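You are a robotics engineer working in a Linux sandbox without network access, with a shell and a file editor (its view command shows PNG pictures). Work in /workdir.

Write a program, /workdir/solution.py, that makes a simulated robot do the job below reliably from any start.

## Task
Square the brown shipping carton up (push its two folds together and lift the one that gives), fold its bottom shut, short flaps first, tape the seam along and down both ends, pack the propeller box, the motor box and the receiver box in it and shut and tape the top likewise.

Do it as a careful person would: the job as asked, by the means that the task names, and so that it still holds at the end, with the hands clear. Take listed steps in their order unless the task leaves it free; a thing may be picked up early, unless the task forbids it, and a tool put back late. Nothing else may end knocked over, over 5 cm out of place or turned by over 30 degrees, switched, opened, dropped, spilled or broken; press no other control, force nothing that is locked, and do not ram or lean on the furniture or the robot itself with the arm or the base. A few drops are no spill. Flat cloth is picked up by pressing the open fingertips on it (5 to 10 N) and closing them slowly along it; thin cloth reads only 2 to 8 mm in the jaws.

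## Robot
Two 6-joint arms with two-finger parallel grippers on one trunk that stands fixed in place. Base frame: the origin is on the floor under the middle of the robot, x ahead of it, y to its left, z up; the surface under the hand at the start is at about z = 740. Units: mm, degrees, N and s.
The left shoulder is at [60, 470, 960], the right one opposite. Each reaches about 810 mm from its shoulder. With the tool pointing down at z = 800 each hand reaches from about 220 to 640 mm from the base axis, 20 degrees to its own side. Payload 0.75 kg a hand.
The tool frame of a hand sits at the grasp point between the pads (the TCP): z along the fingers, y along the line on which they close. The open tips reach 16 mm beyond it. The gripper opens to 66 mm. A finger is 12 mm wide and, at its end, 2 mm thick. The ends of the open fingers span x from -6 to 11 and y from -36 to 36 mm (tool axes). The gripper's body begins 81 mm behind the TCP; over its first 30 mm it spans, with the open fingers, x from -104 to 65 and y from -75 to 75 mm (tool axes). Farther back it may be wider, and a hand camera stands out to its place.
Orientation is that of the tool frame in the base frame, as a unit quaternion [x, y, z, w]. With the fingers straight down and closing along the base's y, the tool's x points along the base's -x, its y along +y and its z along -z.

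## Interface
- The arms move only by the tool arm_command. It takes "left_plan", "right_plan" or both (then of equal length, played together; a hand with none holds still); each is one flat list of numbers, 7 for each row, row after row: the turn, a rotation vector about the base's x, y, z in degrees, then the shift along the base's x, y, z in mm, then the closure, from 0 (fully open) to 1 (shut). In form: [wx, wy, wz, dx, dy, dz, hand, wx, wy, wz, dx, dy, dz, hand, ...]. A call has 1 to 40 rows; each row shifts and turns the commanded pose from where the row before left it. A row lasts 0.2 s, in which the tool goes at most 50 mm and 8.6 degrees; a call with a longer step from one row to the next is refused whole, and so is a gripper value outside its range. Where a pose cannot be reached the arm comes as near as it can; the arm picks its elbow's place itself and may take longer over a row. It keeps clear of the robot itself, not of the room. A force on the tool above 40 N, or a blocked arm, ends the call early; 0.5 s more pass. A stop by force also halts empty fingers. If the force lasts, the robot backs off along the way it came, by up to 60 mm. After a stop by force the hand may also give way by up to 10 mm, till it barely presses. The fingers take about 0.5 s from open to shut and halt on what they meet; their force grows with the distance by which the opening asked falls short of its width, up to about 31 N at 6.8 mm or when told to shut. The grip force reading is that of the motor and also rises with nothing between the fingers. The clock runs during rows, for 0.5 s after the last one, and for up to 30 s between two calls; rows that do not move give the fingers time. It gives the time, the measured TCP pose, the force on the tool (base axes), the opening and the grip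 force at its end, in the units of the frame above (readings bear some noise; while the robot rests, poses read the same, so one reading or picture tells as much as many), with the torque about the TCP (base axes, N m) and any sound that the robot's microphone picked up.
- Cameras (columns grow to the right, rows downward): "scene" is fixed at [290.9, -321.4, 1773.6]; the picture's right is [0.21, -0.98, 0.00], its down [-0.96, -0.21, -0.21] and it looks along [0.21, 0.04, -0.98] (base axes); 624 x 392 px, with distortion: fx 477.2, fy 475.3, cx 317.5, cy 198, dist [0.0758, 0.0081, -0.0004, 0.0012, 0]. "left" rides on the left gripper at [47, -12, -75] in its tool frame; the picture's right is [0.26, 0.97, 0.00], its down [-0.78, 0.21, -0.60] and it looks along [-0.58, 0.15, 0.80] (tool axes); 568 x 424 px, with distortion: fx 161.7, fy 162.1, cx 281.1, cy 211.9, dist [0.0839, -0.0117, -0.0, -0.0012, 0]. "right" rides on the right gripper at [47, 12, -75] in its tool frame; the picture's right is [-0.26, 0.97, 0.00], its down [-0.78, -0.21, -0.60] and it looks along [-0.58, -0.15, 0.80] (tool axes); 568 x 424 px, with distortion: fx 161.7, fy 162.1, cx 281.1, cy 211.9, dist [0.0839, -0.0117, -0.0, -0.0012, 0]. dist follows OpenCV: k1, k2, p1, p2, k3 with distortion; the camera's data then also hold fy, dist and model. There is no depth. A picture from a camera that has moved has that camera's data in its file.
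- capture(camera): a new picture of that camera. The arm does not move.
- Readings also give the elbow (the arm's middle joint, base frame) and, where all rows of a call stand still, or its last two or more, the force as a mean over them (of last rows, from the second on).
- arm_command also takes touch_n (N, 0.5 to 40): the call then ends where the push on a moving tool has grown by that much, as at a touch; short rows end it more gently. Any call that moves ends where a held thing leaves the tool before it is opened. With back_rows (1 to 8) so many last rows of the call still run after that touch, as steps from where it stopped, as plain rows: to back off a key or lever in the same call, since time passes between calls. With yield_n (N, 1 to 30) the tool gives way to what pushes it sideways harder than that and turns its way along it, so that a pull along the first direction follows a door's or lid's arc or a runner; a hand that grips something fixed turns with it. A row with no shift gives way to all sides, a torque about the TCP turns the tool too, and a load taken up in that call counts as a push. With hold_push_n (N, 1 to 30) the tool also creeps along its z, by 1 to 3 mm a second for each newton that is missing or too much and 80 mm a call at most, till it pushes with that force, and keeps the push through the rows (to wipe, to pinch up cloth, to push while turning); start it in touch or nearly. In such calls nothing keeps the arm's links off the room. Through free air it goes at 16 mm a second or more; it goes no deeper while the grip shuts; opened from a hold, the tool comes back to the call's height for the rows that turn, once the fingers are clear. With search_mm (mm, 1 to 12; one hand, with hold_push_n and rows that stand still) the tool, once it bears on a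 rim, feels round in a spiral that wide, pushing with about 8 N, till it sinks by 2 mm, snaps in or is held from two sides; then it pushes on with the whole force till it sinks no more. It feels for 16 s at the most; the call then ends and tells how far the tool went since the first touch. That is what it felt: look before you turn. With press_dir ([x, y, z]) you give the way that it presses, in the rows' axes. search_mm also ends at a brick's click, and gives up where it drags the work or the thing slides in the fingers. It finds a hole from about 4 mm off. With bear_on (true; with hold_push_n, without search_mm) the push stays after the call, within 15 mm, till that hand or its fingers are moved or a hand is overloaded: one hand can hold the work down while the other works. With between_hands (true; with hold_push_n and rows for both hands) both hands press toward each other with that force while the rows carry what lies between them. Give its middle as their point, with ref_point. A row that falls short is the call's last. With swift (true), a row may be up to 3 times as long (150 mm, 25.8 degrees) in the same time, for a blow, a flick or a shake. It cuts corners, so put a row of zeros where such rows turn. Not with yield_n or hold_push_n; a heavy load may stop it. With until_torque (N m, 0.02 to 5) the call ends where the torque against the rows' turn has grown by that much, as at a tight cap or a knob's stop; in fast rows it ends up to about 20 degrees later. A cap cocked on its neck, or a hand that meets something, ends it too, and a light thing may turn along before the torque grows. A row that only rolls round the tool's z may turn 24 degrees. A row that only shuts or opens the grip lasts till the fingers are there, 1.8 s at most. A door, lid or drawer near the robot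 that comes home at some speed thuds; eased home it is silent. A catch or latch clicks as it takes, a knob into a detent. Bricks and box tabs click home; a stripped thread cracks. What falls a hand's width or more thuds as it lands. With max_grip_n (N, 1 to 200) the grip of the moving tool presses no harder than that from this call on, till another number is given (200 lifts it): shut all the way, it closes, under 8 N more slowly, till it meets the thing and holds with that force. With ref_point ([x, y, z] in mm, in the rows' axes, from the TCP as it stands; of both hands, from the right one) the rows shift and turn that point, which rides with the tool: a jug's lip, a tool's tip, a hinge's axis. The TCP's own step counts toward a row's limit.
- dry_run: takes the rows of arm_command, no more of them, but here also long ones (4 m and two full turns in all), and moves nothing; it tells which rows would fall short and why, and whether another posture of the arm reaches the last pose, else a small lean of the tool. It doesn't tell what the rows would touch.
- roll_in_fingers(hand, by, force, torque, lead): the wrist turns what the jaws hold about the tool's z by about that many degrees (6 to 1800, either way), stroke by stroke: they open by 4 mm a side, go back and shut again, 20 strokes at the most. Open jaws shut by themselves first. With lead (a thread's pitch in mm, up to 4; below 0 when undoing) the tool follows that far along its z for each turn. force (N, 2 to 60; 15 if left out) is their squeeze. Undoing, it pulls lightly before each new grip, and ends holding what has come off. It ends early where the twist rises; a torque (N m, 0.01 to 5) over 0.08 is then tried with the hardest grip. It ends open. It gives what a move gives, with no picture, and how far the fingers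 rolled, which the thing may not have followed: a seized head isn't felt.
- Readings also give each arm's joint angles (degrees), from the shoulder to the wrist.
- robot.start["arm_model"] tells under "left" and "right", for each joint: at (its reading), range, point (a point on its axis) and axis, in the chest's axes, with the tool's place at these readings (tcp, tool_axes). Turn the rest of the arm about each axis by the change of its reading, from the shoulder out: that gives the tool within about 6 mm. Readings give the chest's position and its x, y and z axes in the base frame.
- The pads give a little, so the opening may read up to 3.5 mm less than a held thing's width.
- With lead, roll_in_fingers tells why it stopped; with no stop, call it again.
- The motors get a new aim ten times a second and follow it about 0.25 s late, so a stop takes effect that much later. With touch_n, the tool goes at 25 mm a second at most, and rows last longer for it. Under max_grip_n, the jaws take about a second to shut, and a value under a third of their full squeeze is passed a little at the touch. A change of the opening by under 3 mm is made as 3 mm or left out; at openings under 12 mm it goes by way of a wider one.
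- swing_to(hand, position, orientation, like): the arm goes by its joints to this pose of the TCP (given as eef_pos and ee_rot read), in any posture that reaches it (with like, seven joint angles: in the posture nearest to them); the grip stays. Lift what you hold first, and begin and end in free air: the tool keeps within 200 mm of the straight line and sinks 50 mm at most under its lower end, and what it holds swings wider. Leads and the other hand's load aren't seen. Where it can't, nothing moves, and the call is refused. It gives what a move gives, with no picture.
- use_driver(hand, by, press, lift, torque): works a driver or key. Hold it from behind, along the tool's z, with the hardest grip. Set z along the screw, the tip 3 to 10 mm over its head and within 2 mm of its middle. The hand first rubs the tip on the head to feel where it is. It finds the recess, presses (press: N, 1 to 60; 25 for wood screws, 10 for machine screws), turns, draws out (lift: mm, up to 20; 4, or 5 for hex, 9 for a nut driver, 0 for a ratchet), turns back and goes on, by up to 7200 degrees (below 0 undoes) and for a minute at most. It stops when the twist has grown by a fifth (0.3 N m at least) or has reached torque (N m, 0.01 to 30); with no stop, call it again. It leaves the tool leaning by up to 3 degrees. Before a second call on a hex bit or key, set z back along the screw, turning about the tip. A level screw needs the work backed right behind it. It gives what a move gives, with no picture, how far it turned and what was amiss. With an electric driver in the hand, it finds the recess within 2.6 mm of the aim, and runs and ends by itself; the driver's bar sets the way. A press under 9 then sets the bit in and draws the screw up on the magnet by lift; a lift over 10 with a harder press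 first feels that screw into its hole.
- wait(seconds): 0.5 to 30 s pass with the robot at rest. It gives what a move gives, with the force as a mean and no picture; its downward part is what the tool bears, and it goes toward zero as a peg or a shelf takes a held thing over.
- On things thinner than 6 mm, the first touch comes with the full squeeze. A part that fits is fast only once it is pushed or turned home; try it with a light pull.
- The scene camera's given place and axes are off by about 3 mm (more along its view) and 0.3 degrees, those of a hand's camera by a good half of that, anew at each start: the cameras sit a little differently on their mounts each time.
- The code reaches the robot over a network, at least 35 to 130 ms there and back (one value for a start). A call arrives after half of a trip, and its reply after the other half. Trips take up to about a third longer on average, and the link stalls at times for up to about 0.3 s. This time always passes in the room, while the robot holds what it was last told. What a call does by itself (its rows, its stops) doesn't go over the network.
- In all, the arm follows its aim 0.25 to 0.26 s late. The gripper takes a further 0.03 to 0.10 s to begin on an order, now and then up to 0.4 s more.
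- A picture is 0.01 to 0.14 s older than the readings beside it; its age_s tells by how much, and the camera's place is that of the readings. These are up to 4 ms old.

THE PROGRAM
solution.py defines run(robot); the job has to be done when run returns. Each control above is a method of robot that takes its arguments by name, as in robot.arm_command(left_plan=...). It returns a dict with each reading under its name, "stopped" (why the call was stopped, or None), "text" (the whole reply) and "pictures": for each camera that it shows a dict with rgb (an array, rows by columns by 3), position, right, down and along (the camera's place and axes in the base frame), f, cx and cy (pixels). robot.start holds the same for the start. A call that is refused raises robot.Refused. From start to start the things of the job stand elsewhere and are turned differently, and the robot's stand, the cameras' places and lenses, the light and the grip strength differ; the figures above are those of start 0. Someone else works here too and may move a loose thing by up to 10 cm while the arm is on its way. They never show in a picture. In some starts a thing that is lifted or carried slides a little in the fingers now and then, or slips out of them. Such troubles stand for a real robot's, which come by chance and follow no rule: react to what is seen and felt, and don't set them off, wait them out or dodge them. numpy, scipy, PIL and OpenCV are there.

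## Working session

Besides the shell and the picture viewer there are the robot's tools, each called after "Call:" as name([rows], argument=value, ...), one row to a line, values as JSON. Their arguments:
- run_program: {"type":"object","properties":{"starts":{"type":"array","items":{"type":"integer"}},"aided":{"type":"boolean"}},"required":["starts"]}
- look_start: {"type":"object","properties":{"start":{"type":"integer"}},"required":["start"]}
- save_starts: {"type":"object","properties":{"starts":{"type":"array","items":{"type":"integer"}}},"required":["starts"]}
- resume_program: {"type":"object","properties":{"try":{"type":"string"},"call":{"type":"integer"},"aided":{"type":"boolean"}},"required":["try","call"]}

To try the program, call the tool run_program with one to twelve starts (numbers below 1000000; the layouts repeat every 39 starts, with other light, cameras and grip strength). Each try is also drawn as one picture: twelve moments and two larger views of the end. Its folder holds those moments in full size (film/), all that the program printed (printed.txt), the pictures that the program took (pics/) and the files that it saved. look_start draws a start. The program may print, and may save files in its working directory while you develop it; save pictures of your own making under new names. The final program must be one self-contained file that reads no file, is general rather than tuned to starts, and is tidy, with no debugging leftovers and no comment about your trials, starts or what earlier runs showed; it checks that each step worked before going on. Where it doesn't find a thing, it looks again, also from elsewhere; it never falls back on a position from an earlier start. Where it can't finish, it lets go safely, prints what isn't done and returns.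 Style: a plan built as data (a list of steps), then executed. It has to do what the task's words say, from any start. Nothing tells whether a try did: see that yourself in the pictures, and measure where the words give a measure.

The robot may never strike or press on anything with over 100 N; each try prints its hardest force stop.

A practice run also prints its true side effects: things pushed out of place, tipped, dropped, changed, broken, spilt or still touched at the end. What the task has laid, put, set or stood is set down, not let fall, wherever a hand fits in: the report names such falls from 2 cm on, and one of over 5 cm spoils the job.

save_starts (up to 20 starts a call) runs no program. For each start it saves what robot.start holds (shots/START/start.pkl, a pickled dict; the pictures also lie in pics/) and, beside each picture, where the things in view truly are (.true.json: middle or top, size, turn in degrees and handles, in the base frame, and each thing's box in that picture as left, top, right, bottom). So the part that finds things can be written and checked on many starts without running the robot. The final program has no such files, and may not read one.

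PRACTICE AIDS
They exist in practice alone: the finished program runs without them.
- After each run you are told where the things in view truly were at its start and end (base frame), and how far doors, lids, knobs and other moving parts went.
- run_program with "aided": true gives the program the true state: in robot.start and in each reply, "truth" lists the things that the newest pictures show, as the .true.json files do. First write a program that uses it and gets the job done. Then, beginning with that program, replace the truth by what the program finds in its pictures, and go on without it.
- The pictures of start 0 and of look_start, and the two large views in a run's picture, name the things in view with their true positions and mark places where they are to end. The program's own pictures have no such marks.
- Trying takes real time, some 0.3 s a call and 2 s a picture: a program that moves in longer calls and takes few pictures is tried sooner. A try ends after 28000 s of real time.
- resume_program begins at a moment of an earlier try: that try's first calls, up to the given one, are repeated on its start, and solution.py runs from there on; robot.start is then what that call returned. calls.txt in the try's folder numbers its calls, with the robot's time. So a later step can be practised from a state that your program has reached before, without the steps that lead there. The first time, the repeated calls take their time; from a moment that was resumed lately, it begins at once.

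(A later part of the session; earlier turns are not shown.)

```bash
cd /workdir; sed -n 481,860p dev/job.py
```

```text
            body.go(right=(p - 12 * back,), speed=12)
            self.nudged, self.leaflet = self.nudged + way, self.leaflet + way * back
            body.move(right=(p + way * back,), speed=5)
            body.move(right=body.shift("right", 40 * Z - 20 * back), speed=15)
            self.withdraw("right")
            seen = find_leaflet(self.eyes.look())
            print('   leaflet', self.leaflet, seen, self.robot.truth.get('leaflet'))  #D
            if seen is not None:
                self.leaflet = seen

    def roomy(self):
        return self.cramped() < 55

    # ------------------------------------------------------------ boxes

    def draw_near(self, name):
        """Drag a box that lies too far off to be lifted."""
        body, size, place = self.body, BOXES[name].size, self.boxes[name]
        solids, away = self.obstacles(name), at(place, 960) - SHOULDER["left"]
        others, options = skin(solids[2:]), []
        for hand in HANDS:
            for first, last, grip, pull, merit in drags(hand, size, place):
                gain, free = norm(away) - norm(away + pull), min(room(hand, *first, solids), room(hand, *last, solids), 10)
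                if gain > 30 and free > 1:
                    crowded = max(0, 15 - distance(others, lying(size, place + pull)))
                    options.append((free + merit + gain / 15 - crowded, hand, first, last, grip, pull))
        if not options:
            raise Trouble(f"the {name} is out of reach")
        _, hand, (p, R), (end, end_axes), grip, pull = max(options, key=lambda option: option[0])
        print('   drag', hand, _, grip, pull)  #D
        self.travel(**{hand: (p + 60 * Z, R, 0)}, within=5)
        seen = self.see_box(name, hand)
        if apart(place, seen, 180) < 20 and norm(body[hand].p - p) < 80:
            off = at(seen - place, 0)
            body.go(**{hand: (p + off + 28 * Z, R, grip)}, speed=15, within=2)
            body.go(**{hand: (p + off,)}, speed=8, within=4)
            body.move(**{hand: (None, None, grip or 1)}, hold=2)
            body.move(**{hand: (end + off, end_axes)}, speed=12)
            body.move(**{hand: body.shift(hand, -0.1 * pull if grip else 0, grip)}, hold=2)
            body.move(**{hand: body.shift(hand, 60 * Z)}, speed=15)
            self.boxes[name] = seen + pull
            self.withdraw(hand)
            self.see_box(name, None)

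    def grip_for(self, name, grips):
        """The best of these grips that the left hand can get on a box as it lies: yaw, lean and where along it. Or None."""
        place, size, solids = self.boxes[name], BOXES[name].size, self.obstacles(name)
        worth, *grip = max((min(room("left", *box_grip(at(place, TABLE), yaw, size, *grip), solids), 14) - rank, yaw, *grip)
                           for yaw in (place[2], place[2] + 180) for rank, grip in enumerate(grips))
        return grip if worth > 3 else None

    def pick(self, name, grips):
        """Take a box up with the left hand."""
        body, size = self.body, BOXES[name].size
        if name not in self.boxes:
            self.see_box(name, None)
        for attempt in range(8):
            place, choice = self.boxes[name], self.grip_for(name, grips)
            if choice is None:
                (self.park if self.grip_for(name, PLAIN_GRIPS) else self.draw_near)(name)
                continue
            yaw, *grip = choice
            p, R = box_grip(at(place, TABLE), yaw, size, *grip)
            self.travel(left=(p + 70 * Z, R, 0), within=5)
            seen = self.see_box(name, "left")
            if apart(place, seen, 180) < 20 and (norm(body["left"].p - p) < 90 or attempt > 3):
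                break
        else:
            raise Trouble(f"the left hand finds no grip on the {name}")
        foot, yaw = at(seen, TABLE), yaw + wrap(seen[2] - place[2], 180)
        p, R = box_grip(foot, yaw, size, *grip)
        if norm(body["left"].p - p) > 110:
            self.travel(left=(p + 70 * Z, R, 0))
        body.go(left=(p + 30 * Z, R), speed=18, within=2)
        body.go(left=(p,), speed=10, within=99)
        if body["left"].p[2] > p[2] + 9:
            raise Trouble(f"the fingers came down on the {name}")
        body.move(left=(None, None, 1), hold=2)
        if abs(body["left"].width - size[1]) > 6:
            raise Trouble(f"the fingers missed the {name}")
        self.loads["left"] = [placed(parcel(size), R.T @ (foot - p), R.T @ turn(Z * yaw))]
        self.held = name, grip, A([*seen[:2], yaw])
        del self.boxes[name]
        body.move(left=(p + 70 * Z,), speed=18)

    def release(self):
        """Let go of a box that has been set down, and lift the hand off it."""
        body, name = self.body, self.held[0]
        if body["left"].width < BOXES[name].size[1] - 6:
            raise Trouble(f"the {name} is no longer in the fingers")
        body.move(left=(None, None, 0), hold=2)
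        self.unload("left")
        body.move(left=body.shift("left", 70 * Z), speed=18)

    def row(self):
        """The y from which on a box is clear of the work."""
        return min(self.edges[1] - 40, 290)

    def free_place(self, size, grips, row):
        """The nearest free place from a row on, toward the table's left end, at which a box can be held with these grips."""
        (near, side), solids = self.edges, self.obstacles()
        start, others = max(near - 10, 235), skin(solids[2:])
        places = [A([x, y, 0]) for x in np.arange(start + size[0] / 2, 680, 4) for y in np.arange(row, side - 29, 10)]
        for place in sorted(places, key=lambda place: place[0] + 4 * place[1]):
            if distance(others, lying(np.add(size, (22, 48, 0)), place)) > 2 and all(
                    room("left", *box_grip(at(place, TABLE), 0, size, *grip), solids) > 4 for grip in grips):
                return place
        return None

    def set_down(self):
        """Park the box in the hand, ready for packing; failing that, lay it where it is easier to take, or where it was."""
        body, (name, grip, origin), size = self.body, self.held, BOXES[self.held[0]].size
        wishes = (PACKING[name][0], self.row()), (PLAIN_GRIPS[0], 140)
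        places = (self.free_place(size, (grip, next_grip), row) for next_grip, row in wishes)
        place = next((place for place in places if place is not None), origin)
        p, R = box_grip(at(place, TABLE), place[2], size, *grip)
        self.travel(left=(p + 65 * Z, R), within=5)
        body.go(left=(p + 14 * Z,), speed=16, within=4)
        body.move(left=(p,), speed=5)
        self.release()
        self.boxes[name] = place
        if place is not origin and place[1] >= self.row():
            self.parked.add(name)

    def park(self, name):
        for _ in range(2):
            self.parked.discard(name)
            self.pick(name, PLAIN_GRIPS)
            self.set_down()
            if name in self.parked:
                break

    def clear_table(self):
        for name in BOXES.keys() - self.boxes.keys():
            self.see_box(name, None)
        for name in sorted(BOXES.keys() - self.parked, key=lambda name: norm(at(self.boxes[name], 960) - SHOULDER["left"])):
            self.park(name)

    def table_clear(self):
        self.withdraw("left")
        for name in BOXES:
            if self.see_box(name, None)[1] < self.row() - 25:
                self.parked.discard(name)
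        return len(self.parked) == len(BOXES)

    def pack(self, name):
        body, (grip, way) = self.body, PACKING[name]
        self.pick(name, [grip])
        yaw = self.carton[2]
        way = [box_grip(at(self.carton, TABLE) + turn(Z * yaw) @ step, yaw + 90, BOXES[name].size, *grip) for step in way]
        self.approach(left=way[0], within=4)
        body.go(left=way[1], speed=16, within=2)
        body.move(left=way[2:], speed=5)
        if norm(body["left"].p - way[-1][0]) > 10:
            raise Trouble(f"the {name} does not go down into the carton")
        self.release()
        self.put = name
        body.move(left=way[0], speed=20)

    def packed(self, name):
        """Whether the box shows in the carton: by its colour or, under glare, as a patch where it was let go."""
        self.withdraw("left")
        place = self.see_carton()
        shares = (inside_shares(view, BOXES[name], place, PACKING[name][1][-1]) for view in self.views(None, "left", INSIDE_LOOKOUTS))
        return any(coloured > 0.15 or (name == self.put and covered > 0.8) for coloured, covered in shares)

    # ------------------------------------------------------------ squaring up

    def drag(self, ways, solids):
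        """Press the right hand's fingertips on a thing, and lead it along the roomiest of these ways."""
        body, (way, _) = self.body, roomiest(ways, solids)
        p, R, grip = way[0]
        self.travel(right=(p + 60 * Z, R, grip))
        body.go(right=(p + 10 * Z,), speed=18, within=4)
        body.move(right=[(p,), (p, None, None, -10 * Z)], speed=5)
        rise, push = (body["right"].p[2] - p[2]) * Z, 4 * unit(way[-1][0] - p) - 10 * Z
        body.move(right=[(p + rise, R, None, push) for p, R, _ in way], speed=14)
        body.move(right=[body.shift("right", 0, None, NO_PUSH), body.shift("right", 60 * Z)], speed=20)

    def place_blank(self):
        """Drag the flat carton to where both hands reach it."""
        self.carton = None
        goal = self.station("flat") - min(self.cramped(), 18) * X
        for _ in range(4):
            if apart(self.see_blank(), goal) < 14:
                return
            places = np.linspace(self.flat, goal, 5)
            ways = [[pressing(at(place, TABLE + 12) + turn(Z * place[2]) @ [100, 25, 0], place[2] + swing, lean) for place in places]
                    for lean in (10, 0, 20, 30) for swing in (90, 110, 130, 70, 50)]
            self.drag(ways, self.obstacles())
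            self.flat = goal
            self.withdraw("right")
        raise Trouble("the flat carton does not follow the fingers")

    def opening_grips(self, x, y, yaw, rise, lift, angle, back_bend, front_bend, pull):
        axes = carton_axes(yaw, rise)
        u, n, h = axes.T
        k, s = cs(angle)
        across = SHORT * (k * u + s * h)
        origin = at(A([x + self.ahead / 2, y, 0]) - across / 2, TABLE + lift + (HINGE_LONG + FLAP) * cs(rise)[1])
        hinge = origin - HINGE_LONG * n
        front = flap_grip(hinge + FRONT_AT * u + 2 * h, axes, -1, front_bend, FRONT_FAN, PINCH)
        back = flap_grip(hinge + (BACK_AT - SHORT) * u + across + 5 * h, axes, 1, back_bend, BACK_FAN, PINCH)
        force = pull * (k * h - s * u)
        return (*front, None, -force), (*back, None, force)

    def catch_flap(self):
        """Hold the flat carton down, and get a finger under the flap of the wall that lies uppermost."""
        body = self.body
        origin, axes = at(self.flat, TABLE), carton_axes(self.flat[2])
        u, n, _ = axes.T
        spot, hold, _ = reaching("left", origin + 125 * u + 15 * n + 12 * Z)
        hinge = origin + BACK_AT * u - HINGE_LONG * n + 11 * Z
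        R = flap_grip(hinge, axes, 1, np.interp(self.flat[0], (404, 425), (69, 62)), BACK_FAN, 0)[1]  # steeper near the robot's stand
        near_tip = TIP * R[:, 2] + SPAN / 2 * R[:, 1]
        start = at(hinge - (FLAP + 7) * n - near_tip, TABLE + lowest(R))
        body.go(left=(spot + 90 * Z, hold, 0), right=(start + 110 * Z, R, 0), by_joints=True, within=9)
        body.go(left=(spot + 10 * Z,), right=(start + 10 * Z,), within=4)
        body.move(left=[(spot,), (spot, None, None, -15 * Z)], right=[(start,), (start, None, None, -3 * Z)], speed=6)
        start[2] = body["right"].p[2]
        body.move(left=(None, None, None, -15 * Z - 2 * n),
                  right=[(start + 2 * Z, None, None, NO_PUSH), (start + 8 * n + 3.5 * Z,), (start + 10 * n + 5 * Z, None, None, 3 * n)], speed=4)
        for bend, depth in ((10, 6), (25, 8), (40, 10), (55, 12), (66, 14)):
            k, s = cs(bend)
            edge = hinge + FLAP * (s * Z - k * n)
            push = 2.5 * (k * n - s * Z) + min(4, bend / 7) * (k * Z + s * n)
            body.move(left=(None, None, None, -15 * Z - (push @ n) * n), right=(edge + depth * R[:, 2] - near_tip, None, None, push), speed=9)
        p, R = flap_grip(hinge, axes, 1, 62, BACK_FAN, PINCH)
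        body.move(right=(p, R, 1), speed=9, hold=2)
        self.robot.tr()  #D
        if body["right"].width < 1.5:
            raise Trouble("the flap slipped off the finger")

    def pull_open(self):
        """Raise the carton by that flap, take the opposite one, draw the walls apart and stand it on end."""
        body = self.body
        back_off = level(SHOULDER["left"] - body["left"].p)
        body.move(left=[body.shift("left", 0, None, NO_PUSH), body.shift("left", 30 * Z + 30 * back_off),
                        body.shift("left", 150 * Z + 130 * back_off)], right=body.shift("right", 0, None, NO_PUSH))
        (p, R, *_), back = self.opening_grips(345, -85, -88, 45, 2, 2, 42, 0, 0)
        body.go(left=(p - 150 * R[:, 2], R, 0.45), by_joints=True, within=9)
        body.go(right=back, speed=20)
        body.go(left=(p - 55 * R[:, 2], R, 0.45))
        body.go(left=(p,), speed=12)
        body.move(left=(None, None, 1), hold=3)
        if min(body[hand].width for hand in HANDS) < 1.5:
            raise Trouble("the hands do not hold both flaps")
        stages = [self.opening_grips(*stage) for stage in (
            (338, -82, -92, 50, 10, 10, 35, 0, 1), (335, -80, -97, 55, 16, 20, 30, 0, 2), (335, -80, -105, 64, 20, 33, 27, 3, 3),
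            (335, -80, -112, 72, 20, 45, 25, 5, 3), (340, -75, -121, 82, 20, 58, 22, 8, 3), (350, -70, -131, 90, 18, 75, 20, 10, 3),
            (360, -65, -142, 90, 18, 92, 20, 12, 3), (365, -60, -148, 90, 18, 104, 20, 12, 3), (370, -55, -140, 90, 16, 88, 20, 6, 1),
            (375, -50, -131, 90, 12, 74, 20, 2, 0), (375, -50, -131, 90, 1, 74, 20, 2, 0))]
        for part in (stages[:8], stages[8:]):
            body.move(left=[front for front, _ in part], right=[back for _, back in part], speed=12)
            self.robot.tr()  #D
        self.carton = A([375 + self.ahead / 2, -50, -131, 66, 0, 0, -23, 0])
        body.move(left=(None, None, 0.5), right=(None, None, 0.5), hold=3)
        body.move(**{hand: body.shift(hand, -45 * body[hand].R[:, 2]) for hand in HANDS}, speed=15)
        body.go(**AWAY, by_joints=True, within=99)

    def stands(self):
        guess = A([375, -50, -131, 60, 0, 0, -23, 0.0]) if self.carton is None else self.carton
        self.withdraw(*HANDS)
        view = self.eyes.look()
        fit = find_carton(view, guess, CARTON_DOUBT, False, self.arms(view))
        print('   stands', fit.values, round(fit.share, 2))  #D
        self.carton = fit.values if fit.share > 0.55 else None
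        return self.carton is not None

    def fold_grips(self, middle, diagonal, angle, depth, width, push):
        k, s = cs(angle)
        across = A([LONG + SHORT * k, SHORT * s])
        e, bisector = heading(diagonal), heading(diagonal - bearing(across) + angle / 2)
        grips = {}
        for hand, side in SIDE.items():
            R = leaning(side * bisector, 65, np.cross(side * bisector, Z))
            tips = at(middle, TABLE + FLAP + HINGE_LONG) - side * (e * norm(across) / 2 - depth * bisector)
            grips[hand] = tips - TIP * R[:, 2], R, 1 - width / SPAN, side * push * e
        return grips

    def push_folds(self):
        """Push the two folds together, past square, till the carton springs back to square."""
        body, end, goal = self.body, self.station("short flaps") + 36 * Z, 137
        for _ in range(4):
            x, y, yaw, rest = self.carton[:4]
            if rest > 89.5:
                break
            k, s = cs(rest)
            start = A([x, y, yaw + bearing([LONG + SHORT * k, SHORT * s])])
            width = 24 + (rest - 63) * 0.6
            if self.resting("left"):
                self.approach(**self.fold_grips(start, start[2], rest, -45, width, 0), within=5)
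            body.go(**self.fold_grips(start, start[2], rest, -8, width, 0), speed=15, within=3)
            stages = []
            for share in np.linspace(0, 1, 6):
                angle = rest + share * (goal - rest)
                k, s = cs(angle)
                force = min(550, 16 * (angle - rest)) * math.hypot(LONG + SHORT * k, SHORT * s) / (LONG * SHORT * s)
                k, s = cs(angle / 2)
                reach, place = width / 2 / cs(rest / 2)[1] + share, start + share * (end - start)
                stages.append(self.fold_grips(place, place[2], angle, reach * k - 8, 2 * reach * s, force))
            body.move(**together(stages), speed=8)
            self.robot.tr()  #D
            body.move(**self.fold_grips(end, end[2], 88, -10, 48, 0), speed=10)
            body.go(**self.fold_grips(end, end[2], 88, -45, 48, 0), speed=20, within=99)
            self.carton[:4] = *end[:2], end[2] - 35, 88
            seen = self.glimpse(0.55)
            self.carton = self.see_carton() if seen is None else seen
            print('   pushed', self.carton)  #D
            goal = min(goal + 91.5 - self.carton[3], 141)
        self.withdraw(*HANDS)

    def square_up(self):
        """A carton that is even a little askew would shear when its short flaps are pushed in."""
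        station = self.station("short flaps")
        if self.carton[3] < (89 if max(self.carton[[5, 7]]) < 30 else 82):
            if apart(self.carton, station) > 125 or abs(self.carton[2] - station[2]) > 20:
                self.slide("short flaps")
            self.push_folds()

    def square(self):
        return 86 < self.see_carton()[3] < 98

    # ------------------------------------------------------------ flaps

    def fold_short(self):
        """Bend both short flaps in so far that they spring back to about level."""
        body, yaw, middle = self.body, self.carton[2], self.rim_middle() - HINGE_LONG * Z
        ways = {}
        for hand, side in SIDE.items():
            inward = side * heading(yaw)
            hinge = middle - inward * LONG / 2 + HINGE_SHORT * Z + 3 * heading(yaw + 90)
            ways[hand] = []
            for bend, reach, lean in ((-12, 69, 25), (0, 69, 25), (15, 69, 25), (30, 69, 25), (45, 68, 25), (65, 65, 25), (85, 61, 25),
                                      (105, 57, 23), (130, 55, 15), (160, 55, 2)):
                k, s = cs(bend)
                normal = s * Z - k * inward
                R = leaning(inward, lean, heading(yaw - 90))
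                tip = hinge + reach * (k * Z + s * inward) + (BOARD + 1 + 5.5 * abs(R[:, 0] @ normal)) * normal
                push = np.clip(bend / 35, 0, 1) * 240 / reach * (-normal - 0.6 * max(k, 0) * Z)
                ways[hand].append((tip - R @ [3.5, 0, TIP], R, 0, push))
        self.approach(**{hand: (way[0][0] + 37 * Z, way[0][1], way[0][2]) for hand, way in ways.items()})
        body.go(**{hand: way[0] for hand, way in ways.items()}, speed=20)
        for i in range(1, 6):
            body.move(**{hand: way[i] for hand, way in ways.items()}, speed=7)
            ahead = [side * heading(yaw) @ (body[hand].p - ways[hand][i][0]) for hand, side in SIDE.items()]
            if i in (3, 4) and not self.upright and max(self.carton[[5, 7]]) < 15 and shear_seen(
                    [self.eyes.look(hand) for hand in HANDS], self.carton, 15 * i - 32):
                body.move(**{hand: way[0] for hand, way in ways.items()}, speed=7)
                raise Trouble("the carton shears")
            if i == 3 and max(self.carton[[5, 7]]) < 15 and max(ahead) > 6 + 99 * self.robot.fake:
                raise Trouble("a hand does not bear on its flap")
        body.move(**{hand: way[6:] for hand, way in ways.items()}, speed=9, hold=20)
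        self.robot.tr()  #D
        if body.lag(*HANDS) < 16 + 99 * self.robot.fake:
            self.carton[[5, 7]] = 90
        body.move(**{hand: [(*way[8][:3], way[8][3] / 2), (*way[7][:3], NO_PUSH), way[6][:3], (way[6][0] + 75 * Z,)]
                     for hand, way in ways.items()}, speed=14)

    def short_flaps_down(self):
        return self.square() and min(self.carton[[5, 7]]) > 72

    def slide(self, station):
        """Take the open carton along the table by a long flap: by the back one in the right hand, where that can be reached."""
        body, goal, height = self.body, self.station(station), self.rim_middle()[2]
        if max(self.carton[[4, 6]]) > 20 or (norm(self.carton[:2] - goal[:2]) < 12 and abs(self.carton[2] - goal[2]) < 3.5):
            return
        places = np.linspace(self.carton[:3], goal, 5)

        def grips(outward, along, fan, roll):
            """From over the flap at the start to over it at the goal."""
            for (x, y, yaw), reach in zip(places[[0, 0, 1, 2, 3, 4, 4]], (112, 72, 72, 72, 72, 72, 112)):
                hinge = A([x, y, height]) + outward * (SHORT + BOARD) / 2 * heading(yaw + self.carton[3]) + along * heading(yaw)
                p, R = flap_grip(hinge, carton_axes(yaw, 90), outward, -self.carton[5 + outward], fan, reach)
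                yield p, R @ turn(roll * Z)

        def worth(choice):
            return min(25, *(ease(choice[0], *pose) for pose in grips(*choice[1:]))) - abs(choice[3]) / 20 - abs(choice[2]) / 20

        choice = max(product(["right"], [1], [0], range(0, 50, 5), [0]), key=worth)
```

```bash
cd /workdir; sed -n 861,1206p dev/job.py
```

```text
        if worth(choice) < 0:
            choice = max(product(HANDS, (1, -1), (0, -60, 60), range(-45, 46, 15), (0, 180)), key=worth)
        print('    slide', choice, worth(choice))  #D
        hand, way = choice[0], list(grips(*choice[1:]))
        self.approach(**{hand: (*way[0], 0)})
        body.go(**{hand: way[1]}, speed=15)
        body.move(**{hand: (None, None, 1)}, hold=3)
        if body[hand].width < 1.5:
            raise Trouble("the fingers missed the flap")
        body.move(**{hand: way[2:-1]}, speed=16)
        body.move(**{hand: (None, None, 0.3)}, hold=2)
        body.move(**{hand: way[-1]}, speed=20)
        self.carton[:3] = goal
        if apart(self.see_carton(), goal) > 25:
            raise Trouble("the carton did not follow the hand")

    def fold_long(self):
        """Fold the long flaps down; the left hand stays on them."""
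        body, rim_middle, (yaw, _, front, _, back, _) = self.body, self.rim_middle(), self.carton[2:]
        self.top, across, self.stroked = rim_middle + BOARD * Z, heading(yaw + 90), False

        def on_flap(inward, bend, reach):
            k, s = cs(bend)
            normal = s * Z - k * inward
            return rim_middle + 42 * heading(yaw) - inward * SHORT / 2 + reach * (k * Z + s * inward) + BOARD * normal, normal

        def left(bend, reach, force):
            spot, normal = on_flap(across, bend, reach)
            R = leaning(across, 42 + max(bend, 0) / 9, heading(yaw + 180))
            return spot + 16 * heading(yaw) + 6.5 * abs(R[:, 0] @ normal) * normal - R @ [3.5, 0, TIP], R, 0, -force * normal

        def right(bend, reach, force):
            spot, normal = on_flap(-across, bend, reach)
            R = leaning(-across, 42 - bend / 4, -across)
            return spot - R @ [3.5, 35, TIP], R, 0, -force * normal

        brace, start = left(0, -14, 0), right(back - 14, 66, 0)
        self.approach(left=(brace[0] - 40 * across, *brace[1:3]), right=(start[0] + 25 * unit(across + Z * (back > 0)), *start[1:3]))
        body.go(left=(brace[0] - 6 * across,), right=start, speed=20)
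        body.move(left=brace, right=right(back - 3, 66, 0), speed=5)
        steps = [(back + 15, 66, 2.5), (back + 30, 66, 4.5)] if back < 0 else []
        steps += [step for step in ((35, 64, 5.5), (55, 62, 6), (75, 59, 6.5), (90, 57, 7)) if step[0] > back - 5]
        for part in filter(None, (steps[:3], steps[3:])):
            body.move(left=[left(0, -14, force * cs(bend)[0]) for bend, _, force in part], right=[right(*step) for step in part], speed=9)
        hook, steps = right(90, 57, 10), [(15, 70, 2.5), (30, 70, 5), (45, 72, 5.5), (58, 80, 5), (70, 89, 4.5), (81, 95, 4.5), (90, 97, 5)]
        reach = np.interp(front, *np.transpose(steps)[:2])
        clear = [left(0, 90, 0)] if front > 20 else []
        body.move(left=[(brace[0] - 22 * across,), *clear, left(front - 14, reach, 0)], right=hook, speed=14)
        steps = [(front, reach, 0)] + [step for step in steps if step[0] > front - 3]
        for part in filter(None, (steps[:3], steps[3:5], steps[5:])):
            body.move(left=[left(*step) for step in part],
                      right=[(*hook[:3], hook[3] - force * cs(bend)[0] * across) for bend, _, force in part], speed=9)
            self.robot.tr()  #D
            if body.lag("left") > 22 + 99 * self.robot.fake:
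                raise Trouble("the long flaps jam")
        body.move(left=(None, None, None, -13 * Z), right=(None, None, None, NO_PUSH))
        body.move(right=body.shift("right", 80 * Z + 40 * across), speed=20)
        self.carton[4:] = 90
        self.top[:2] = self.see_carton((8, 8, 3, 2, 0, 0, 0, 0))[:2]

    # ------------------------------------------------------------ taping

    def grasp_handle(self, pose, within):
        self.body.go(right=pose, speed=12, within=within)
        self.body.move(right=(None, None, 1), hold=4)
        if not 17 < self.body["right"].width < 30:
            raise Trouble("the fingers missed the gun's handle")
        self.handled = True

    def fetch_handle(self, p, R):
        """Come down on the gun's handle from above and grip it, provided that the gun has stayed where it was."""
        place = self.gun
        self.travel(right=(p + 80 * Z, R, 0), within=5)
        if apart(place, self.see_gun("right")) > 25:
            raise Trouble("the tape gun has been moved")
        self.travel(right=(p + 80 * Z, R, 0), within=3)
        self.grasp_handle((p, R), 4)

    def move_gun(self, goal):
        """Take the next step toward having the gun lie at the goal."""
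        if abs(self.tilt) == 90:
            self.tip_gun()
        elif self.tilt and apart(self.gun, HOIST_AT) < 60:
            self.swing_gun()
        else:
            self.drag_gun(HOIST_AT if self.tilt else goal)

    def tip_gun(self):
        """Tip the gun from its edge over onto its plate."""
        body, toward = self.body, heading(self.gun[2] + self.tilt)
        p, R, grip = reaching("right", at(self.gun, TABLE + 92) + 30 * heading(self.gun[2]), width=0)
        self.travel(right=(p - 60 * toward + 80 * Z, R, grip))
        body.go(right=(p - 60 * toward,), speed=15, within=4)
        self.handled = True
        body.move(right=[(p + 15 * toward,), (p + 80 * Z, R, 0)], speed=7)

    def drag_gun(self, goal):
        """Lead the gun along the table by its handle, a quarter turn at most. Where that is out of reach, draw it nearer by its roll."""
        body, place, face, solids = self.body, self.gun, cs(self.tilt)[0], self.obstacles()[:-len(GUN)]
        goal = A([*goal[:2], place[2] + np.clip(wrap(goal[2] - place[2]), -90, 90)])
        way, free = roomiest([[handle_grip(step, face, -62, 0, 0, lean, jaws) for step in np.linspace(place, goal, 7)]
                              for lean in (0, 10, 20, 30, -15, -30) for jaws in (1, -1)], solids)
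        print('    drag gun', place, goal, free)  #D
        if free < 0:
            spots = np.linspace(at(place, 0), at(HOIST_AT, 0), 5) + turn(Z * place[2]) @ (ROLL * [1, face, 0]) + (GUN_HEIGHT + FACE) * Z
            self.handled = True
            self.drag([[pressing(spot, yaw, lean) for spot in spots] for lean in range(0, 55, 10) for yaw in (0, -30, 30, -60, 60)], solids)
            return
        self.fetch_handle(*way[0])
        body.move(right=way[1:], speed=8)
        body.move(right=(None, None, 0), hold=3)
        body.move(right=body.shift("right", 80 * Z), speed=15)

    def swing_gun(self):
        """Let the overturned gun hang from the tail of its handle, and lay it down the right way up."""
        way = [handle_grip(self.gun, -1, TAIL, *step) for step in HOIST]
        self.way_back = LAY_AT, [handle_grip(LAY_AT, 1, TAIL, *step) for step in LAY_DOWN]
        self.fetch_handle(*way[0])
        self.loads["right"], self.body["right"].weight = [HANGING], (NO_PUSH, 5 * Z)
        self.body.move(right=way[1:], speed=9)
        self.robot.tr()  #D
        self.return_gun()

    def take_gun(self):
        body, arm = self.body, self.body["right"]
        for _ in range(9):
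            place, way = self.gun, easy_gun_way(self.gun)
            if way is None or self.tilt:
                self.move_gun(handy_gun_place(self.gun_home))
                self.see_gun(None)
                continue
            self.travel(right=(*way[0], 0), within=5)
            if apart(place, self.see_gun("right")) < 20 and easy_gun_way(self.gun):
                break
        else:
            raise Trouble("the right hand finds no grip on the tape gun")
        way = easy_gun_way(self.gun)
        home = self.gun_home if easy_gun_way(self.gun_home) else self.gun
        self.way_back = home, easy_gun_way(home)[::-1]
        self.travel(right=(*way[0], 0), within=2.5)
        self.grasp_handle(way[1], 2.5)
        arm.weight, arm.point = (-GUN_TOOL.T @ GUN_GRIP, 6 * Z), GUN_TOOL.T @ (ROLLER - GUN_GRIP)
        self.loads["right"], self.slip = [placed(GUN, -GUN_TOOL.T @ GUN_GRIP, GUN_TOOL.T)], np.zeros(6)
        body.move(right=way[2:], speed=9)
        self.feel_gun()

    def feel_gun(self):
        """See how the gun sits in the fingers. Returns where its roller is."""
        arm, view = self.body["right"], self.eyes.look("right")

        def pose(slip):
            axes = arm.R @ (turn(slip[3:]) @ GUN_TOOL).T
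            return arm.p - axes @ (GUN_GRIP + slip[:3]), axes

        slip, share = max((match_gun(view, pose, guess, A([8, 1.5, 6, 4, 10, 5.0]), (40, 25, 12, 6, 3, 2))
                           for guess in (self.slip, self.slip * [1, 1, 1, 0, 1, 0])), key=lambda fit: fit[1])
        if share > 0.15:
            self.slip = slip
        p, axes = pose(self.slip)
        self.robot.gun(p, axes, slip, share)  #D
        return p + axes @ ROLLER

    def roller_at(self, along, up, pitch, forward_push=0, upward_push=0):
        travel = heading(self.carton[2])
        roller = self.top + along * travel + up * Z + self.drift * np.cross(Z, travel)
        pose = gun_pose(roller, travel, pitch, GUN_GRIP + self.slip[:3], turn(self.slip[3:]) @ GUN_TOOL)
        return *pose, None, forward_push * travel + upward_push * Z

    def roll(self, way):
        """Lead the roller along a way, keeping it on the seam. Returns how far above the top it ends."""
        for step in way:
            self.body.move(right=self.roller_at(*step), speed=8)
            roller = self.feel_gun() - self.top
            self.drift -= 0.6 * roller @ heading(self.carton[2] + 90)
        return roller[2]

    def tape(self):
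        """Up the far end, along the seam and down the near end in one stroke, while the left hand holds the carton."""
        body, along, across, self.drift = self.body, heading(self.carton[2]), heading(self.carton[2] + 90), 0
        p, R, *_ = self.roller_at(-160, -43, 88)
        self.travel(right=(p + 130 * across + 40 * Z, R))
        body.go(right=(p,), speed=20, within=3)
        self.feel_gun()
        body.go(right=self.roller_at(-146, -43, 88), speed=8)
        self.roll(START_WALL)
        aside = -66 * across - 30 * along
        body.move(left=[body.shift("left", *step) for step in (
            (0, None, NO_PUSH), (18 * Z,), (18 * Z + aside,), (aside,), (aside, None, -14 * Z))], speed=14)
        if self.roll(SEAM + CORNER) > -3:
            self.roll(WIDE_CORNER)
        self.roll(END_WALL)
        for step in CUT:
            self.roll([step])
            if body.heard[-1:] == ["snap"]:
                break
        self.stroked = True
        p, R, *_ = self.roller_at(160, 50, 50)
        body.move(right=[self.roller_at(160, -30, 55), (p, R), (p + 130 * across + 20 * Z,)], speed=14)
        body.move(left=[body.shift("left", 0, None, NO_PUSH), body.shift("left", 60 * Z + aside / 2)], speed=20)

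    def return_gun(self):
        body, (place, way) = self.body, self.way_back
        self.travel(right=way[0])
        body.move(right=way[1:-1], speed=9)
        self.unload("right")
        self.gun, self.tilt = place, 0
        body.move(right=(None, None, 0.2), hold=3)
        body.move(right=way[-1], speed=15)
        self.see_gun("right")

    def tidy_up(self):
        for _ in range(8):
            if self.tidy():
                break
            self.move_gun(self.gun_home)

    def tidy(self):
        """Whether the gun lies as it was found. This leaves the hands clear."""
        off = self.see_gun(None) - self.gun_home
        return not self.tilt and norm(off[:2]) < 25 and abs(wrap(off[2])) < 16

    def sealed(self):
        """Whether the long flaps stay shut under tape; without it they spring half open."""
        if min(self.see_carton()[[4, 6]]) > 78 and self.stroked and self.tape_shows():
            return True
        self.carton[[4, 6]] = self.carton[[4, 6]].clip(max=53)
        return False

    def tape_shows(self):
        """Whether the tape shows along the seam and down both ends."""
        top, along, across = self.rim_middle() + BOARD * Z, heading(self.carton[2]), heading(self.carton[2] + 90)
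        shares = [taped(self.eyes.look(), top - 110 * along, along, across, 220)]
        for hand, side in SIDE.items():
            edge = top + side * (LONG / 2 + BOARD) * along
            seen = []
            for pose in wall_lookouts(hand, self.eyes.mounts[hand], edge - 25 * Z, side * along, self.obstacles())[:9:4]:
                if min(shares) > 0.7 and max(seen, default=0) <= 0.7:
                    self.travel(**{hand: (*pose, 0)}, within=99)
                    seen.append(taped(self.eyes.look(hand), edge - 14 * Z, -Z, across, 20))
            shares.append(max(seen, default=1))
            self.withdraw(hand)
        print('    sealed', shares, self.robot.truth.get('red tape gun'))  #D
        return min(shares) > 0.7

    # ------------------------------------------------------------ turning over

    def turn_over(self):
        """Lift the carton between both hands, roll it over and set it down on its bottom."""
        body, place = self.body, self.carton[:3]
        station, end = self.station("turning"), self.station("packing")
        self.approach(**wall_grips(place, 856, 0, gap=40))
        body.go(**wall_grips(place, 856, 0, gap=6), speed=12)
        body.move(**together([wall_grips(place, 856, 0), wall_grips(place, 856, 0, 10)]), speed=3, hold=1)
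        if body.lag(*HANDS) > 14 + 99 * self.robot.fake:
            raise Trouble("the carton is not between the hands")
        body.move(**together([wall_grips(place, 885, 0, 10), wall_grips(station, 930, 0, 10)]), speed=14)
        body.move(**together([wall_grips(station, 930, roll, 10) for roll in range(15, 181, 15)]), speed=16)
        self.robot.tr()  #D
        self.upright, self.carton = True, A([*end, 180 - self.carton[3], 0, 0, 0, 0])
        body.move(**together([wall_grips(end, 840, 180, 10), wall_grips(end, 813, 180, 10)]), speed=10)
        body.move(**together([wall_grips(end, 813, 180), wall_grips(end, 822, 180, gap=40)]), speed=10)

    def turned(self):
        return self.square() and self.upright

    def spread_flaps(self):
        """Bend the long top flaps outward, to make way for the hand."""
        body, yaw, stages = self.body, self.carton[2], []
        for bend, reach, lean in ((-20, 68, 28), (-4, 68, 26), (13, 68, 24), (30, 66, 20), (45, 64, 16), (62, 62, 14)):
            k, s = cs(bend)
            stages.append({})
            for hand, side in SIDE.items():
                outward = -side * heading(yaw + 90)
                normal, R = s * Z - k * outward, leaning(-outward, lean, np.cross(outward, Z))
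                tip = self.rim_middle() + BOARD * Z + SHORT / 2 * outward + reach * (k * Z + s * outward)
                push = -np.clip(bend / 30, 0, 1) * 330 / reach * normal
                stages[-1][hand] = tip + 6 * abs(R[:, 0] @ normal) * normal - R @ [3.5, 0, TIP], R, 0, push
        self.approach(**{hand: (p + 45 * Z, R, 0) for hand, (p, R, *_) in stages[0].items()})
        body.go(**stages[0], speed=15)
        body.move(**together(stages[1:]), speed=9, hold=3)
        body.move(**{hand: [(*stages[3][hand][:3], NO_PUSH), stages[1][hand], (stages[1][hand][0] + 45 * Z,)] for hand in HANDS}, speed=14)
        self.carton[[4, 6]] = -31

    def flaps_spread(self):
        return max(self.see_carton()[[4, 6]]) < -18


# ---------------------------------------------------------------- the plan

# A stage is a list of steps and a check, each given as a method of Job with its arguments.
# A stage without a check is made of steps that raise Trouble where they fail.
Stage = namedtuple("Stage", "title steps check")
SEAL = [(Job.slide, "seam"), (Job.fold_long,), (Job.take_gun,), (Job.tape,), (Job.return_gun,)]
PLAN = [
    Stage("calibrate the arms", [(Job.calibrate,)], None),
    Stage("find the things", [(Job.survey,)], None),
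    Stage("make room", [(Job.make_room,)], (Job.roomy,)),
    Stage("set the boxes aside", [(Job.clear_table,)], (Job.table_clear,)),
    Stage("open the flat carton", [(Job.place_blank,), (Job.catch_flap,), (Job.pull_open,)], (Job.stands,)),
    Stage("square the carton up", [(Job.square_up,)], (Job.square,)),
    Stage("fold the bottom's short flaps", [(Job.slide, "short flaps"), (Job.square_up,), (Job.fold_short,)], (Job.short_flaps_down,)),
    Stage("shut and tape the bottom", SEAL, (Job.sealed,)),
    Stage("turn the carton over", [(Job.turn_over,)], (Job.turned,)),
    Stage("spread the top's long flaps", [(Job.spread_flaps,)], (Job.flaps_spread,)),
    *(Stage(f"pack the {name}", [(Job.slide, "packing"), (Job.pack, name)], (Job.packed, name)) for name in PACKING),
    Stage("fold the top's short flaps", [(Job.slide, "short flaps"), (Job.fold_short,)], (Job.short_flaps_down,)),
    Stage("shut and tape the top", SEAL, (Job.sealed,)),
    Stage("put the tape gun back and clear the hands", [(Job.tidy_up,)], (Job.tidy,)),
]
TRIES = 4


def perform(job, stage):
    """Do a stage till its check holds, TRIES times at most."""
    def call(method, *arguments):
        print('==', method.__name__, *arguments)  #D
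        return method(job, *arguments)

    troubled = False
    for _ in range(TRIES):
        try:
            if troubled:
                job.recover()
                if stage.check and call(*stage.check):
                    return True
            troubled = False
            for step in stage.steps:
                call(*step)
            if not stage.check or call(*stage.check):
                return True
            print(f"{stage.title}: it did not work")
        except (Trouble, job.robot.Refused) as trouble:
            print(f"{stage.title}: {trouble}")
            troubled = True
    return False


def run(robot):
    job = Job(robot)
    for index, stage in enumerate(PLAN):
        if not perform(job, stage):
            with suppress(Trouble, robot.Refused):
                job.recover()
            print("Not done:", "; ".join(left.title for left in PLAN[index:]))
            return
        print("Done:", stage.title)
```

```bash
cd /workdir; sed -n 1,330p dev/eye.py
```

```text
from core import *  #D

LONG, SHORT, FLAP, BOARD = 240.0, 170.0, 86.5, 3.5
HINGE_LONG, HINGE_SHORT, TAPE = 50.5, 47.0, 48

# ---------------------------------------------------------------- pictures


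class View:
    """A picture with its camera. axes: columns right, down, along."""

    def __init__(self, picture):
        self.rgb = A(picture["rgb"], np.float32)
        self.place = A(picture["position"], float)
        self.axes = Rotation.from_matrix(np.column_stack([picture[k] for k in ("right", "down", "along")])).as_matrix()
        self.lens = A([[picture["f"], 0, picture["cx"]], [0, picture["fy"], picture["cy"]], [0, 0, 1]])
        self.dist = A(picture["dist"], float)
        cast = np.log(cv2.blur(self.rgb, (3, 3)) + 8)
        cast -= cast.mean(2, keepdims=True)
        plain = cast[(self.rgb.min(2) > 70) & (self.rgb.max(2) < 245) & (np.ptp(cast, axis=2) < 0.3)]
        if len(plain) > 500:
            self.rgb /= np.exp(np.median(plain, 0))

    def pixels(self, points, error=np.zeros(6)):
        """Where points show, the camera being off by error (shift, then turn)."""
        local = (points - self.place - error[:3]) @ turn(error[3:]) @ self.axes
        x, y = local[:, :2].T / np.maximum(local[:, 2], 1e-3)
        k1, k2, p1, p2, _ = self.dist
        r2 = np.minimum(x * x + y * y, 5.0)
        k = 1 + k1 * r2 + k2 * r2 * r2
        bent = np.column_stack([x * k + 2 * p1 * x * y + p2 * (r2 + 2 * x * x), y * k + p1 * (r2 + 2 * y * y) + 2 * p2 * x * y])
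        return bent * self.lens[[0, 1], [0, 1]] + self.lens[:2, 2]

    def within(self, pixels, margin=0):
        return ((pixels >= margin) & (pixels <= A(self.rgb.shape[1::-1]) - 1 - margin)).all(-1)

    def sample(self, pixels, image=None):
        flat = pixels.reshape(len(pixels), -1, 2).astype(np.float32)
        values = cv2.remap(self.rgb if image is None else image, flat, None, cv2.INTER_LINEAR, borderMode=cv2.BORDER_REPLICATE)
        return values.reshape(*pixels.shape[:-1], -1)

    def shift(self, error):
        self.place, self.axes = self.place + error[:3], turn(error[3:]) @ self.axes

    def colours(self, grid):
        """What the picture shows at a grid of points; black where they lie outside it."""
        pixels = self.pixels(grid.reshape(-1, 3)).reshape(*grid.shape[:2], 2)
        return self.sample(pixels) * self.within(pixels)[..., None]

    def plan(self, z, hiding=None):
        """The picture as a map of the plane at this height, on the points of MAP; black where solids hide it."""
        grid = np.dstack([MAP, np.full(MAP.shape[:2], z)])
        plan = self.colours(grid)
        if hiding is not None:
            plan[entry(hiding, self.place, grid.reshape(-1, 3) - self.place).reshape(MAP.shape[:2]) < 1] = 0
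        return plan


CELL = 4
MAP = np.dstack(np.meshgrid(np.arange(80, 840, CELL), np.arange(-860, 560, CELL), indexing="ij")).astype(float)


def rectangle(place, length, width):
    """The cells of the map that lie within a rectangle."""
    return (abs((MAP - place[:2]) @ turn(Z * place[2])[:2, :2]) < [length / 2, width / 2]).all(2)


def best_rectangle(score, length, width, yaws):
    """Middle, yaw and worth of the rectangle that holds the most of a map's score and has the least round it."""
    reach = int(math.hypot(length, width) / 2 / CELL) + 4
    grid = CELL * np.dstack(np.mgrid[-reach:reach + 1, -reach:reach + 1])
    best = None, None, -1
    for yaw in yaws:
        beyond = (abs(grid @ turn(Z * yaw)[:2, :2]) - [length / 2, width / 2]).max(2)
        inside, border = beyond < 0, (beyond > 2) & (beyond < 14)
        worth = cv2.filter2D(score.astype(np.float32), -1, inside / inside.sum() - 0.5 * border / border.sum(),
                             borderType=cv2.BORDER_CONSTANT)
        if worth.max() > best[2]:
            best = MAP.reshape(-1, 2)[worth.argmax()], yaw, worth.max()
    return best


def warmth(rgb):
    return (rgb[..., 0] - rgb[..., 2]) / (rgb[..., 0] + rgb[..., 2] + 40)


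def brown(rgb):
    """1 for card, 0 for what is grey."""
    return np.clip(warmth(rgb) / 0.2, 0, 1.2)


def dark(rgb):
    return np.clip((120 - rgb.mean(-1)) / 60, 0, 1)


# A solid is an array of four rows: a corner and the three edges that leave it.

def entry(solids, origin, rays):
    """How far along each ray the first solid is met, in ray lengths."""
    inverses = np.linalg.inv(solids[:, 1:])
    start = np.einsum("si,sij->sj", origin - solids[:, 0], inverses)
    with np.errstate(divide="ignore", invalid="ignore"):
        pace = 1 / np.einsum("ri,sij->rsj", rays, inverses)
        low, high = -start * pace, (1 - start) * pace
    near, far = np.minimum(low, high).max(2), np.maximum(low, high).min(2)
    return np.where((near < far) & (far > 0), near, np.inf).min(1)


def rim(solids, spacing):
    """Samples along the long edges of solids: which solid, the weights of its rows, and the edge's row."""
    samples = []
    for s, solid in enumerate(solids):
        for row in (1, 2, 3):
            count = round(norm(solid[row]) / spacing)
            for corner in ((0, 0), (0, 1), (1, 0), (1, 1)):
                samples += [(s, row, 1, *np.insert(A(corner, float), row - 1, (i + 0.5) / count)) for i in range(count)]
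    samples = A(samples)
    return samples[:, 0].astype(int), samples[:, 2:], samples[:, 1].astype(int)


def block(*spans):
    """The solid between the given ends on x, y and z."""
    low, high = A(spans, float).T
    return np.vstack([low, np.diag(high - low)])


FURNITURE = A([block((-500, 172), (-900, 900), (0, 835)), block((-500, 1500), (-1500, 1500), (0, TABLE))])


def placed(solids, p, R):
    return solids @ R.T + p * A([[1], [0], [0], [0]])


def skin(solids, spacing=16):
    index, weights, _ = rim(solids, spacing)
    return np.einsum("ni,nij->nj", weights, solids[index])


def distance(points, solids):
    lengths = norm(solids[:, 1:], axis=2)
    local = np.einsum("psj,sij->psi", points[:, None] - solids[:, 0], solids[:, 1:] / lengths[..., None])
    return norm(np.maximum(np.maximum(-local, local - lengths), 0), axis=2).min()


def seek(view, error, points, along, outward, colour, window, darkest=0.3):
    """Look across an edge, at each of its points, for where the colour ends: which were found, their pixels and normals."""
    pixels = view.pixels(points, error)
    tangent = view.pixels(points + along, error) - pixels
    tangent /= norm(tangent, axis=1, keepdims=True)
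    normal = tangent[:, ::-1] * [1, -1]
    normal *= np.sign(((view.pixels(points + outward, error) - pixels) * normal).sum(1, keepdims=True))
    offsets = np.arange(-window - 3, window + 3.5, 0.5)
    across = pixels[:, None] + offsets[:, None] * normal[:, None]
    rgb = view.sample(across[:, :, None] + A([-3, -1, 1, 3])[:, None] * tangent[:, None, None]).mean(2)
    fit = colour(rgb)
    drop = (fit[:, 1:-11] + fit[:, 3:-9] - fit[:, 9:-3] - fit[:, 11:-1]) / 2
    best = (drop * (1 - 0.4 * (offsets[6:-6] / window) ** 2)).argmax(1)
    n = np.arange(len(points))
    near = rgb[n[:, None], best[:, None] + np.arange(13)]
    inner, outer = near[:, 1], near[:, 11]
    step = inner - outer
    share = ((near[:, 2:11] - outer[:, None]) * step[:, None]).sum(2) / ((step ** 2).sum(1)[:, None] + 1)
    offset = offsets[best + 6] + (np.clip(share, 0, 1).sum(1) - 4.5) / 2
    good = (drop[n, best] > 0.4) & (outer.mean(1) >= darkest * inner.mean(1))
    return good, (pixels + offset[:, None] * normal)[good], normal[good]


def outline(view, error, solids, samples, colour, window, hiding=None):
    """Find the solids' outline in a picture: the samples found, their pixels and normals, and how many were sought."""
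    index, weights, row = samples
    points = np.einsum("ni,nij->nj", weights, solids[index])
    along = solids[index, row] / norm(solids[index, row], axis=1, keepdims=True)
    origin = view.place + error[:3]
    rays = points - origin
    side = np.cross(rays, along)
    side *= 0.6 / np.maximum(norm(side, axis=1, keepdims=True), 1e-6)
    plus, minus = (np.isfinite(entry(solids, origin, rays + sign * side)) for sign in (1, -1))
    side[plus] *= -1
    pixels = view.pixels(points, error)
    ahead = rays @ view.axes[:, 2] > 0.4 * norm(rays, axis=1)
    keep = (plus != minus) & ahead & view.within(pixels, 4)
    keep &= ~np.isfinite(entry(solids, origin, rays + side * norm(rays, axis=1, keepdims=True) * 5 / view.lens[0, 0]))
    if hiding is not None:
        keep &= entry(hiding, origin, rays) > 1
    keep = np.flatnonzero(keep)
    if not len(keep):
        return keep, np.zeros((0, 2)), np.zeros((0, 2)), 0
    good, seen, normal = seek(view, error, points[keep], along[keep], side[keep], colour, window)
    return keep[good], seen, normal, len(keep)


Fit = namedtuple("Fit", "values share errors edges")


def match(shape, guess, spread, views, colour=brown, windows=(14, 10, 6, 4, 3, 2), spacing=9, hiding=None):
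    """Fit shape(values) to its outline in views, each given as (view, how far its camera may be off in mm and degrees).

    Returns the values, the cameras' errors and the share of the outline that fits."""
    count = len(guess)
    prior = np.r_[guess, np.zeros(6 * len(views))]
    sigma = np.r_[spread, np.repeat([doubt for _, *doubt in views], 3)] + 1e-6
    state, samples = prior.copy(), rim(shape(prior[:count]), spacing)
    for window in windows:
        errors, solids = state[count:].reshape(-1, 6), shape(state[:count])
        found = [outline(view, error, solids, samples, colour, window, hiding) for (view, *_), error in zip(views, errors)]

        def misses(x):
            solids = shape(x[:count])
            return np.concatenate([
                ((view.pixels(np.einsum("ni,nij->nj", samples[1][k], solids[samples[0][k]]), error) - seen) * normal).sum(1)
                for (view, *_), error, (k, seen, normal, _) in zip(views, x[count:].reshape(-1, 6), found)])

        miss = misses(state)
        loose = np.flatnonzero(sigma > 1e-3)
        slopes = np.column_stack([(misses(state + 0.05 * np.eye(len(state))[i]) - miss) / 0.05 for i in loose])
        step = np.zeros(len(loose))
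        for scale in np.geomspace(window, max(window / 6, 0.6), 6):
            weight = 1 / (1 + ((miss + slopes @ step) / scale) ** 2) ** 2 / (2 * max(scale, 1)) ** 2
            normal_matrix = (slopes.T * weight) @ slopes + np.diag(sigma[loose] ** -2)
            step = -np.linalg.solve(normal_matrix, slopes.T @ (weight * miss) + ((state - prior) / sigma ** 2)[loose])
        state[loose] += step
    miss = miss + slopes @ step
    edges = [(np.einsum("ni,nij->nj", samples[1][k], solids[samples[0][k]]), seen, normal) for k, seen, normal, _ in found]
    return Fit(state[:count], (abs(miss) < 0.6 * window).sum() / max(40, sum(f[3] for f in found)), state[count:].reshape(-1, 6), edges)


# ---------------------------------------------------------------- the carton

def carton_axes(yaw, rise=0):
    """Columns: along the front wall, bottom to top, front to back. rise lifts the bottom end."""
    u = heading(yaw)
    return turn(-rise * u) @ np.column_stack([u, np.cross(Z, u), Z])


def carton(origin, axes, angle, bottom=(0, 0, 0, 0), top=(0, 0, 0, 0)):
    """The twelve boards. origin is the middle of the front wall's outer face; flaps: front, right, back, left, folded inward."""
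    k, s = cs(angle)
    corners = A([[-120, 0, 0], [120, 0, 0], [120 + SHORT * k, 0, SHORT * s], [-120 + SHORT * k, 0, SHORT * s]]) + BOARD * Z
    boards = []
    for i, (start, end) in enumerate(zip(corners, np.roll(corners, -1, 0))):
        along, half = unit(end - start), (HINGE_LONG, HINGE_SHORT)[i % 2]
        inward = np.cross(along, Y)
        boards.append([start - half * Y, end - start, 2 * half * Y, -BOARD * inward])
        for sign, fold in ((-1, bottom[i]), (1, top[i])):
            k, s = cs(fold)
            boards.append([start + 3 * along + sign * half * Y, end - start - 6 * along,
                           FLAP * (sign * k * Y + s * inward), BOARD * (sign * s * Y - k * inward)])
    boards = A(boards) @ axes.T
    boards[:, 0] += origin
    return boards


def blank(values):
    x, y, yaw = values
    return carton(A([x, y, TABLE]), carton_axes(yaw), 2)


def standing(values, shut_below=False):
    """The carton on end: its middle, yaw and wall angle, then the folds of the four flaps that point up."""
    x, y, yaw, angle, *flaps = values
    axes = carton_axes(yaw, 90)
    k, s = cs(angle)
    middle = A([x, y, TABLE + HINGE_LONG + (0 if shut_below else FLAP)])
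    origin = middle - axes @ [SHORT / 2 * k, 0, SHORT / 2 * s + BOARD / 2]
    return carton(origin, axes, angle, flaps, [90 * shut_below] * 4)


def silhouette(view, solids):
    corners = solids[:, None, 0] + A(list(product((0, 1), repeat=3))) @ solids[:, 1:]
    mask = np.zeros(view.rgb.shape[:2], np.uint8)
    for points in view.pixels(corners.reshape(-1, 3)).reshape(-1, 8, 2).clip(-2000, 2000):
        cv2.fillConvexPoly(mask, cv2.convexHull(points.round().astype(np.int32)), 1)
    return mask > 0


def card_map(view):
    """1 where a picture shows card, -1 where it shows something else, 0 where it is dark."""
    tone = warmth(view.rgb)
    return np.where((tone > 0.1) & (tone < 0.55), 1.0, -1.0 * (view.rgb.mean(2) > 60))


def shear_seen(views, place, bend):
    """By about how many degrees a carton has sheared between two hands that bend its short flaps."""
    x, y, yaw, _, front, _, back, _ = place
    maps, worths = [card_map(view) for view in views], {}
    for shear in (0, 20, 35, 50):
        short = 5 if shear else bend
        solids = standing([x, y, yaw + shear, 90 - shear, front, short, back, short])
        worths[shear] = sum(card[silhouette(view, solids)].sum() for view, card in zip(views, maps))
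    print('    shear', {k: int(v / 1000) for k, v in worths.items()})  #D
    return max(worths, key=worths.get)


def match_carton(view, guess, spread, shut_below, hiding):
    return match(lambda values: standing(values, shut_below), guess, spread, [(view, 0, 0)],
                 windows=(20, 14, 10, 6, 4, 3, 2), hiding=hiding)


def find_carton(view, guess, spread, shut_below, hiding):
    """Fit the standing carton to a picture; if it is not where it was guessed, breed better guesses by its silhouette."""
    first = match_carton(view, guess, spread, shut_below, hiding)
    if first.share > 0.62:
        return first
    card, rng, brood = card_map(view), np.random.default_rng(0), guess[None]
    for scale in np.geomspace(1, 0.06, 18):
        steps = scale * rng.normal(size=(100, 8)) * [60, 60, 25, 0 if shut_below else 20, 35, 35, 35, 35]
        brood = np.vstack([brood, brood[rng.integers(len(brood), size=100)] + steps * (rng.random((100, 8)) < 0.6)])
        brood[:, 3:] = brood[:, 3:].clip([25, -45, -10, -45, -10], [120, 90, 95, 90, 95])
        brood = A(sorted(brood, key=lambda v: abs(v - guess)[2:].sum() - card[silhouette(view, standing(v, shut_below))].sum())[:8])
    return max(first, match_carton(view, brood[0], spread, shut_below, hiding), key=lambda fit: fit.share)


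def taped(view, start, along, across, length):
    """The share of a line on the carton that has the two edges of a tape on either side of it."""
    s, t = np.mgrid[0:length:2, -46:47][..., None]
    rgb = np.log(cv2.blur(view.colours(start + s * along + t * across), (3, 3)) + 10)
    step = rgb[:, 9:] - rgb[:, :-9]
    return ((step[:, :-TAPE] * step[:, TAPE:]).sum(2) < -0.005).mean(0).max()


# ---------------------------------------------------------------- the cameras

# Edges of the open fingers as the right hand's camera sees them (tool axes): from, to, outward.
FINGER_EDGES = A([
    [[9.1, -36.8, 12.7], [13.8, -47.2, -10.7], X], [[-2.8, -33.4, 8.8], [-7.8, -33.3, -14.8], -X],
    [[9.9, 37.1, 9.9], [14.0, 46.8, -11.4], X], [[-2.0, 32.5, 5.2], [-4.6, 32.5, -23.1], -X],
    [[5.1, -33.2, 15.7], [2.2, -33.2, 15.7], Z], [[6.4, 32.5, 15.7], [2.8, 32.5, 15.7], Z]])


def gaps(view, error, points, seen, normal):
```

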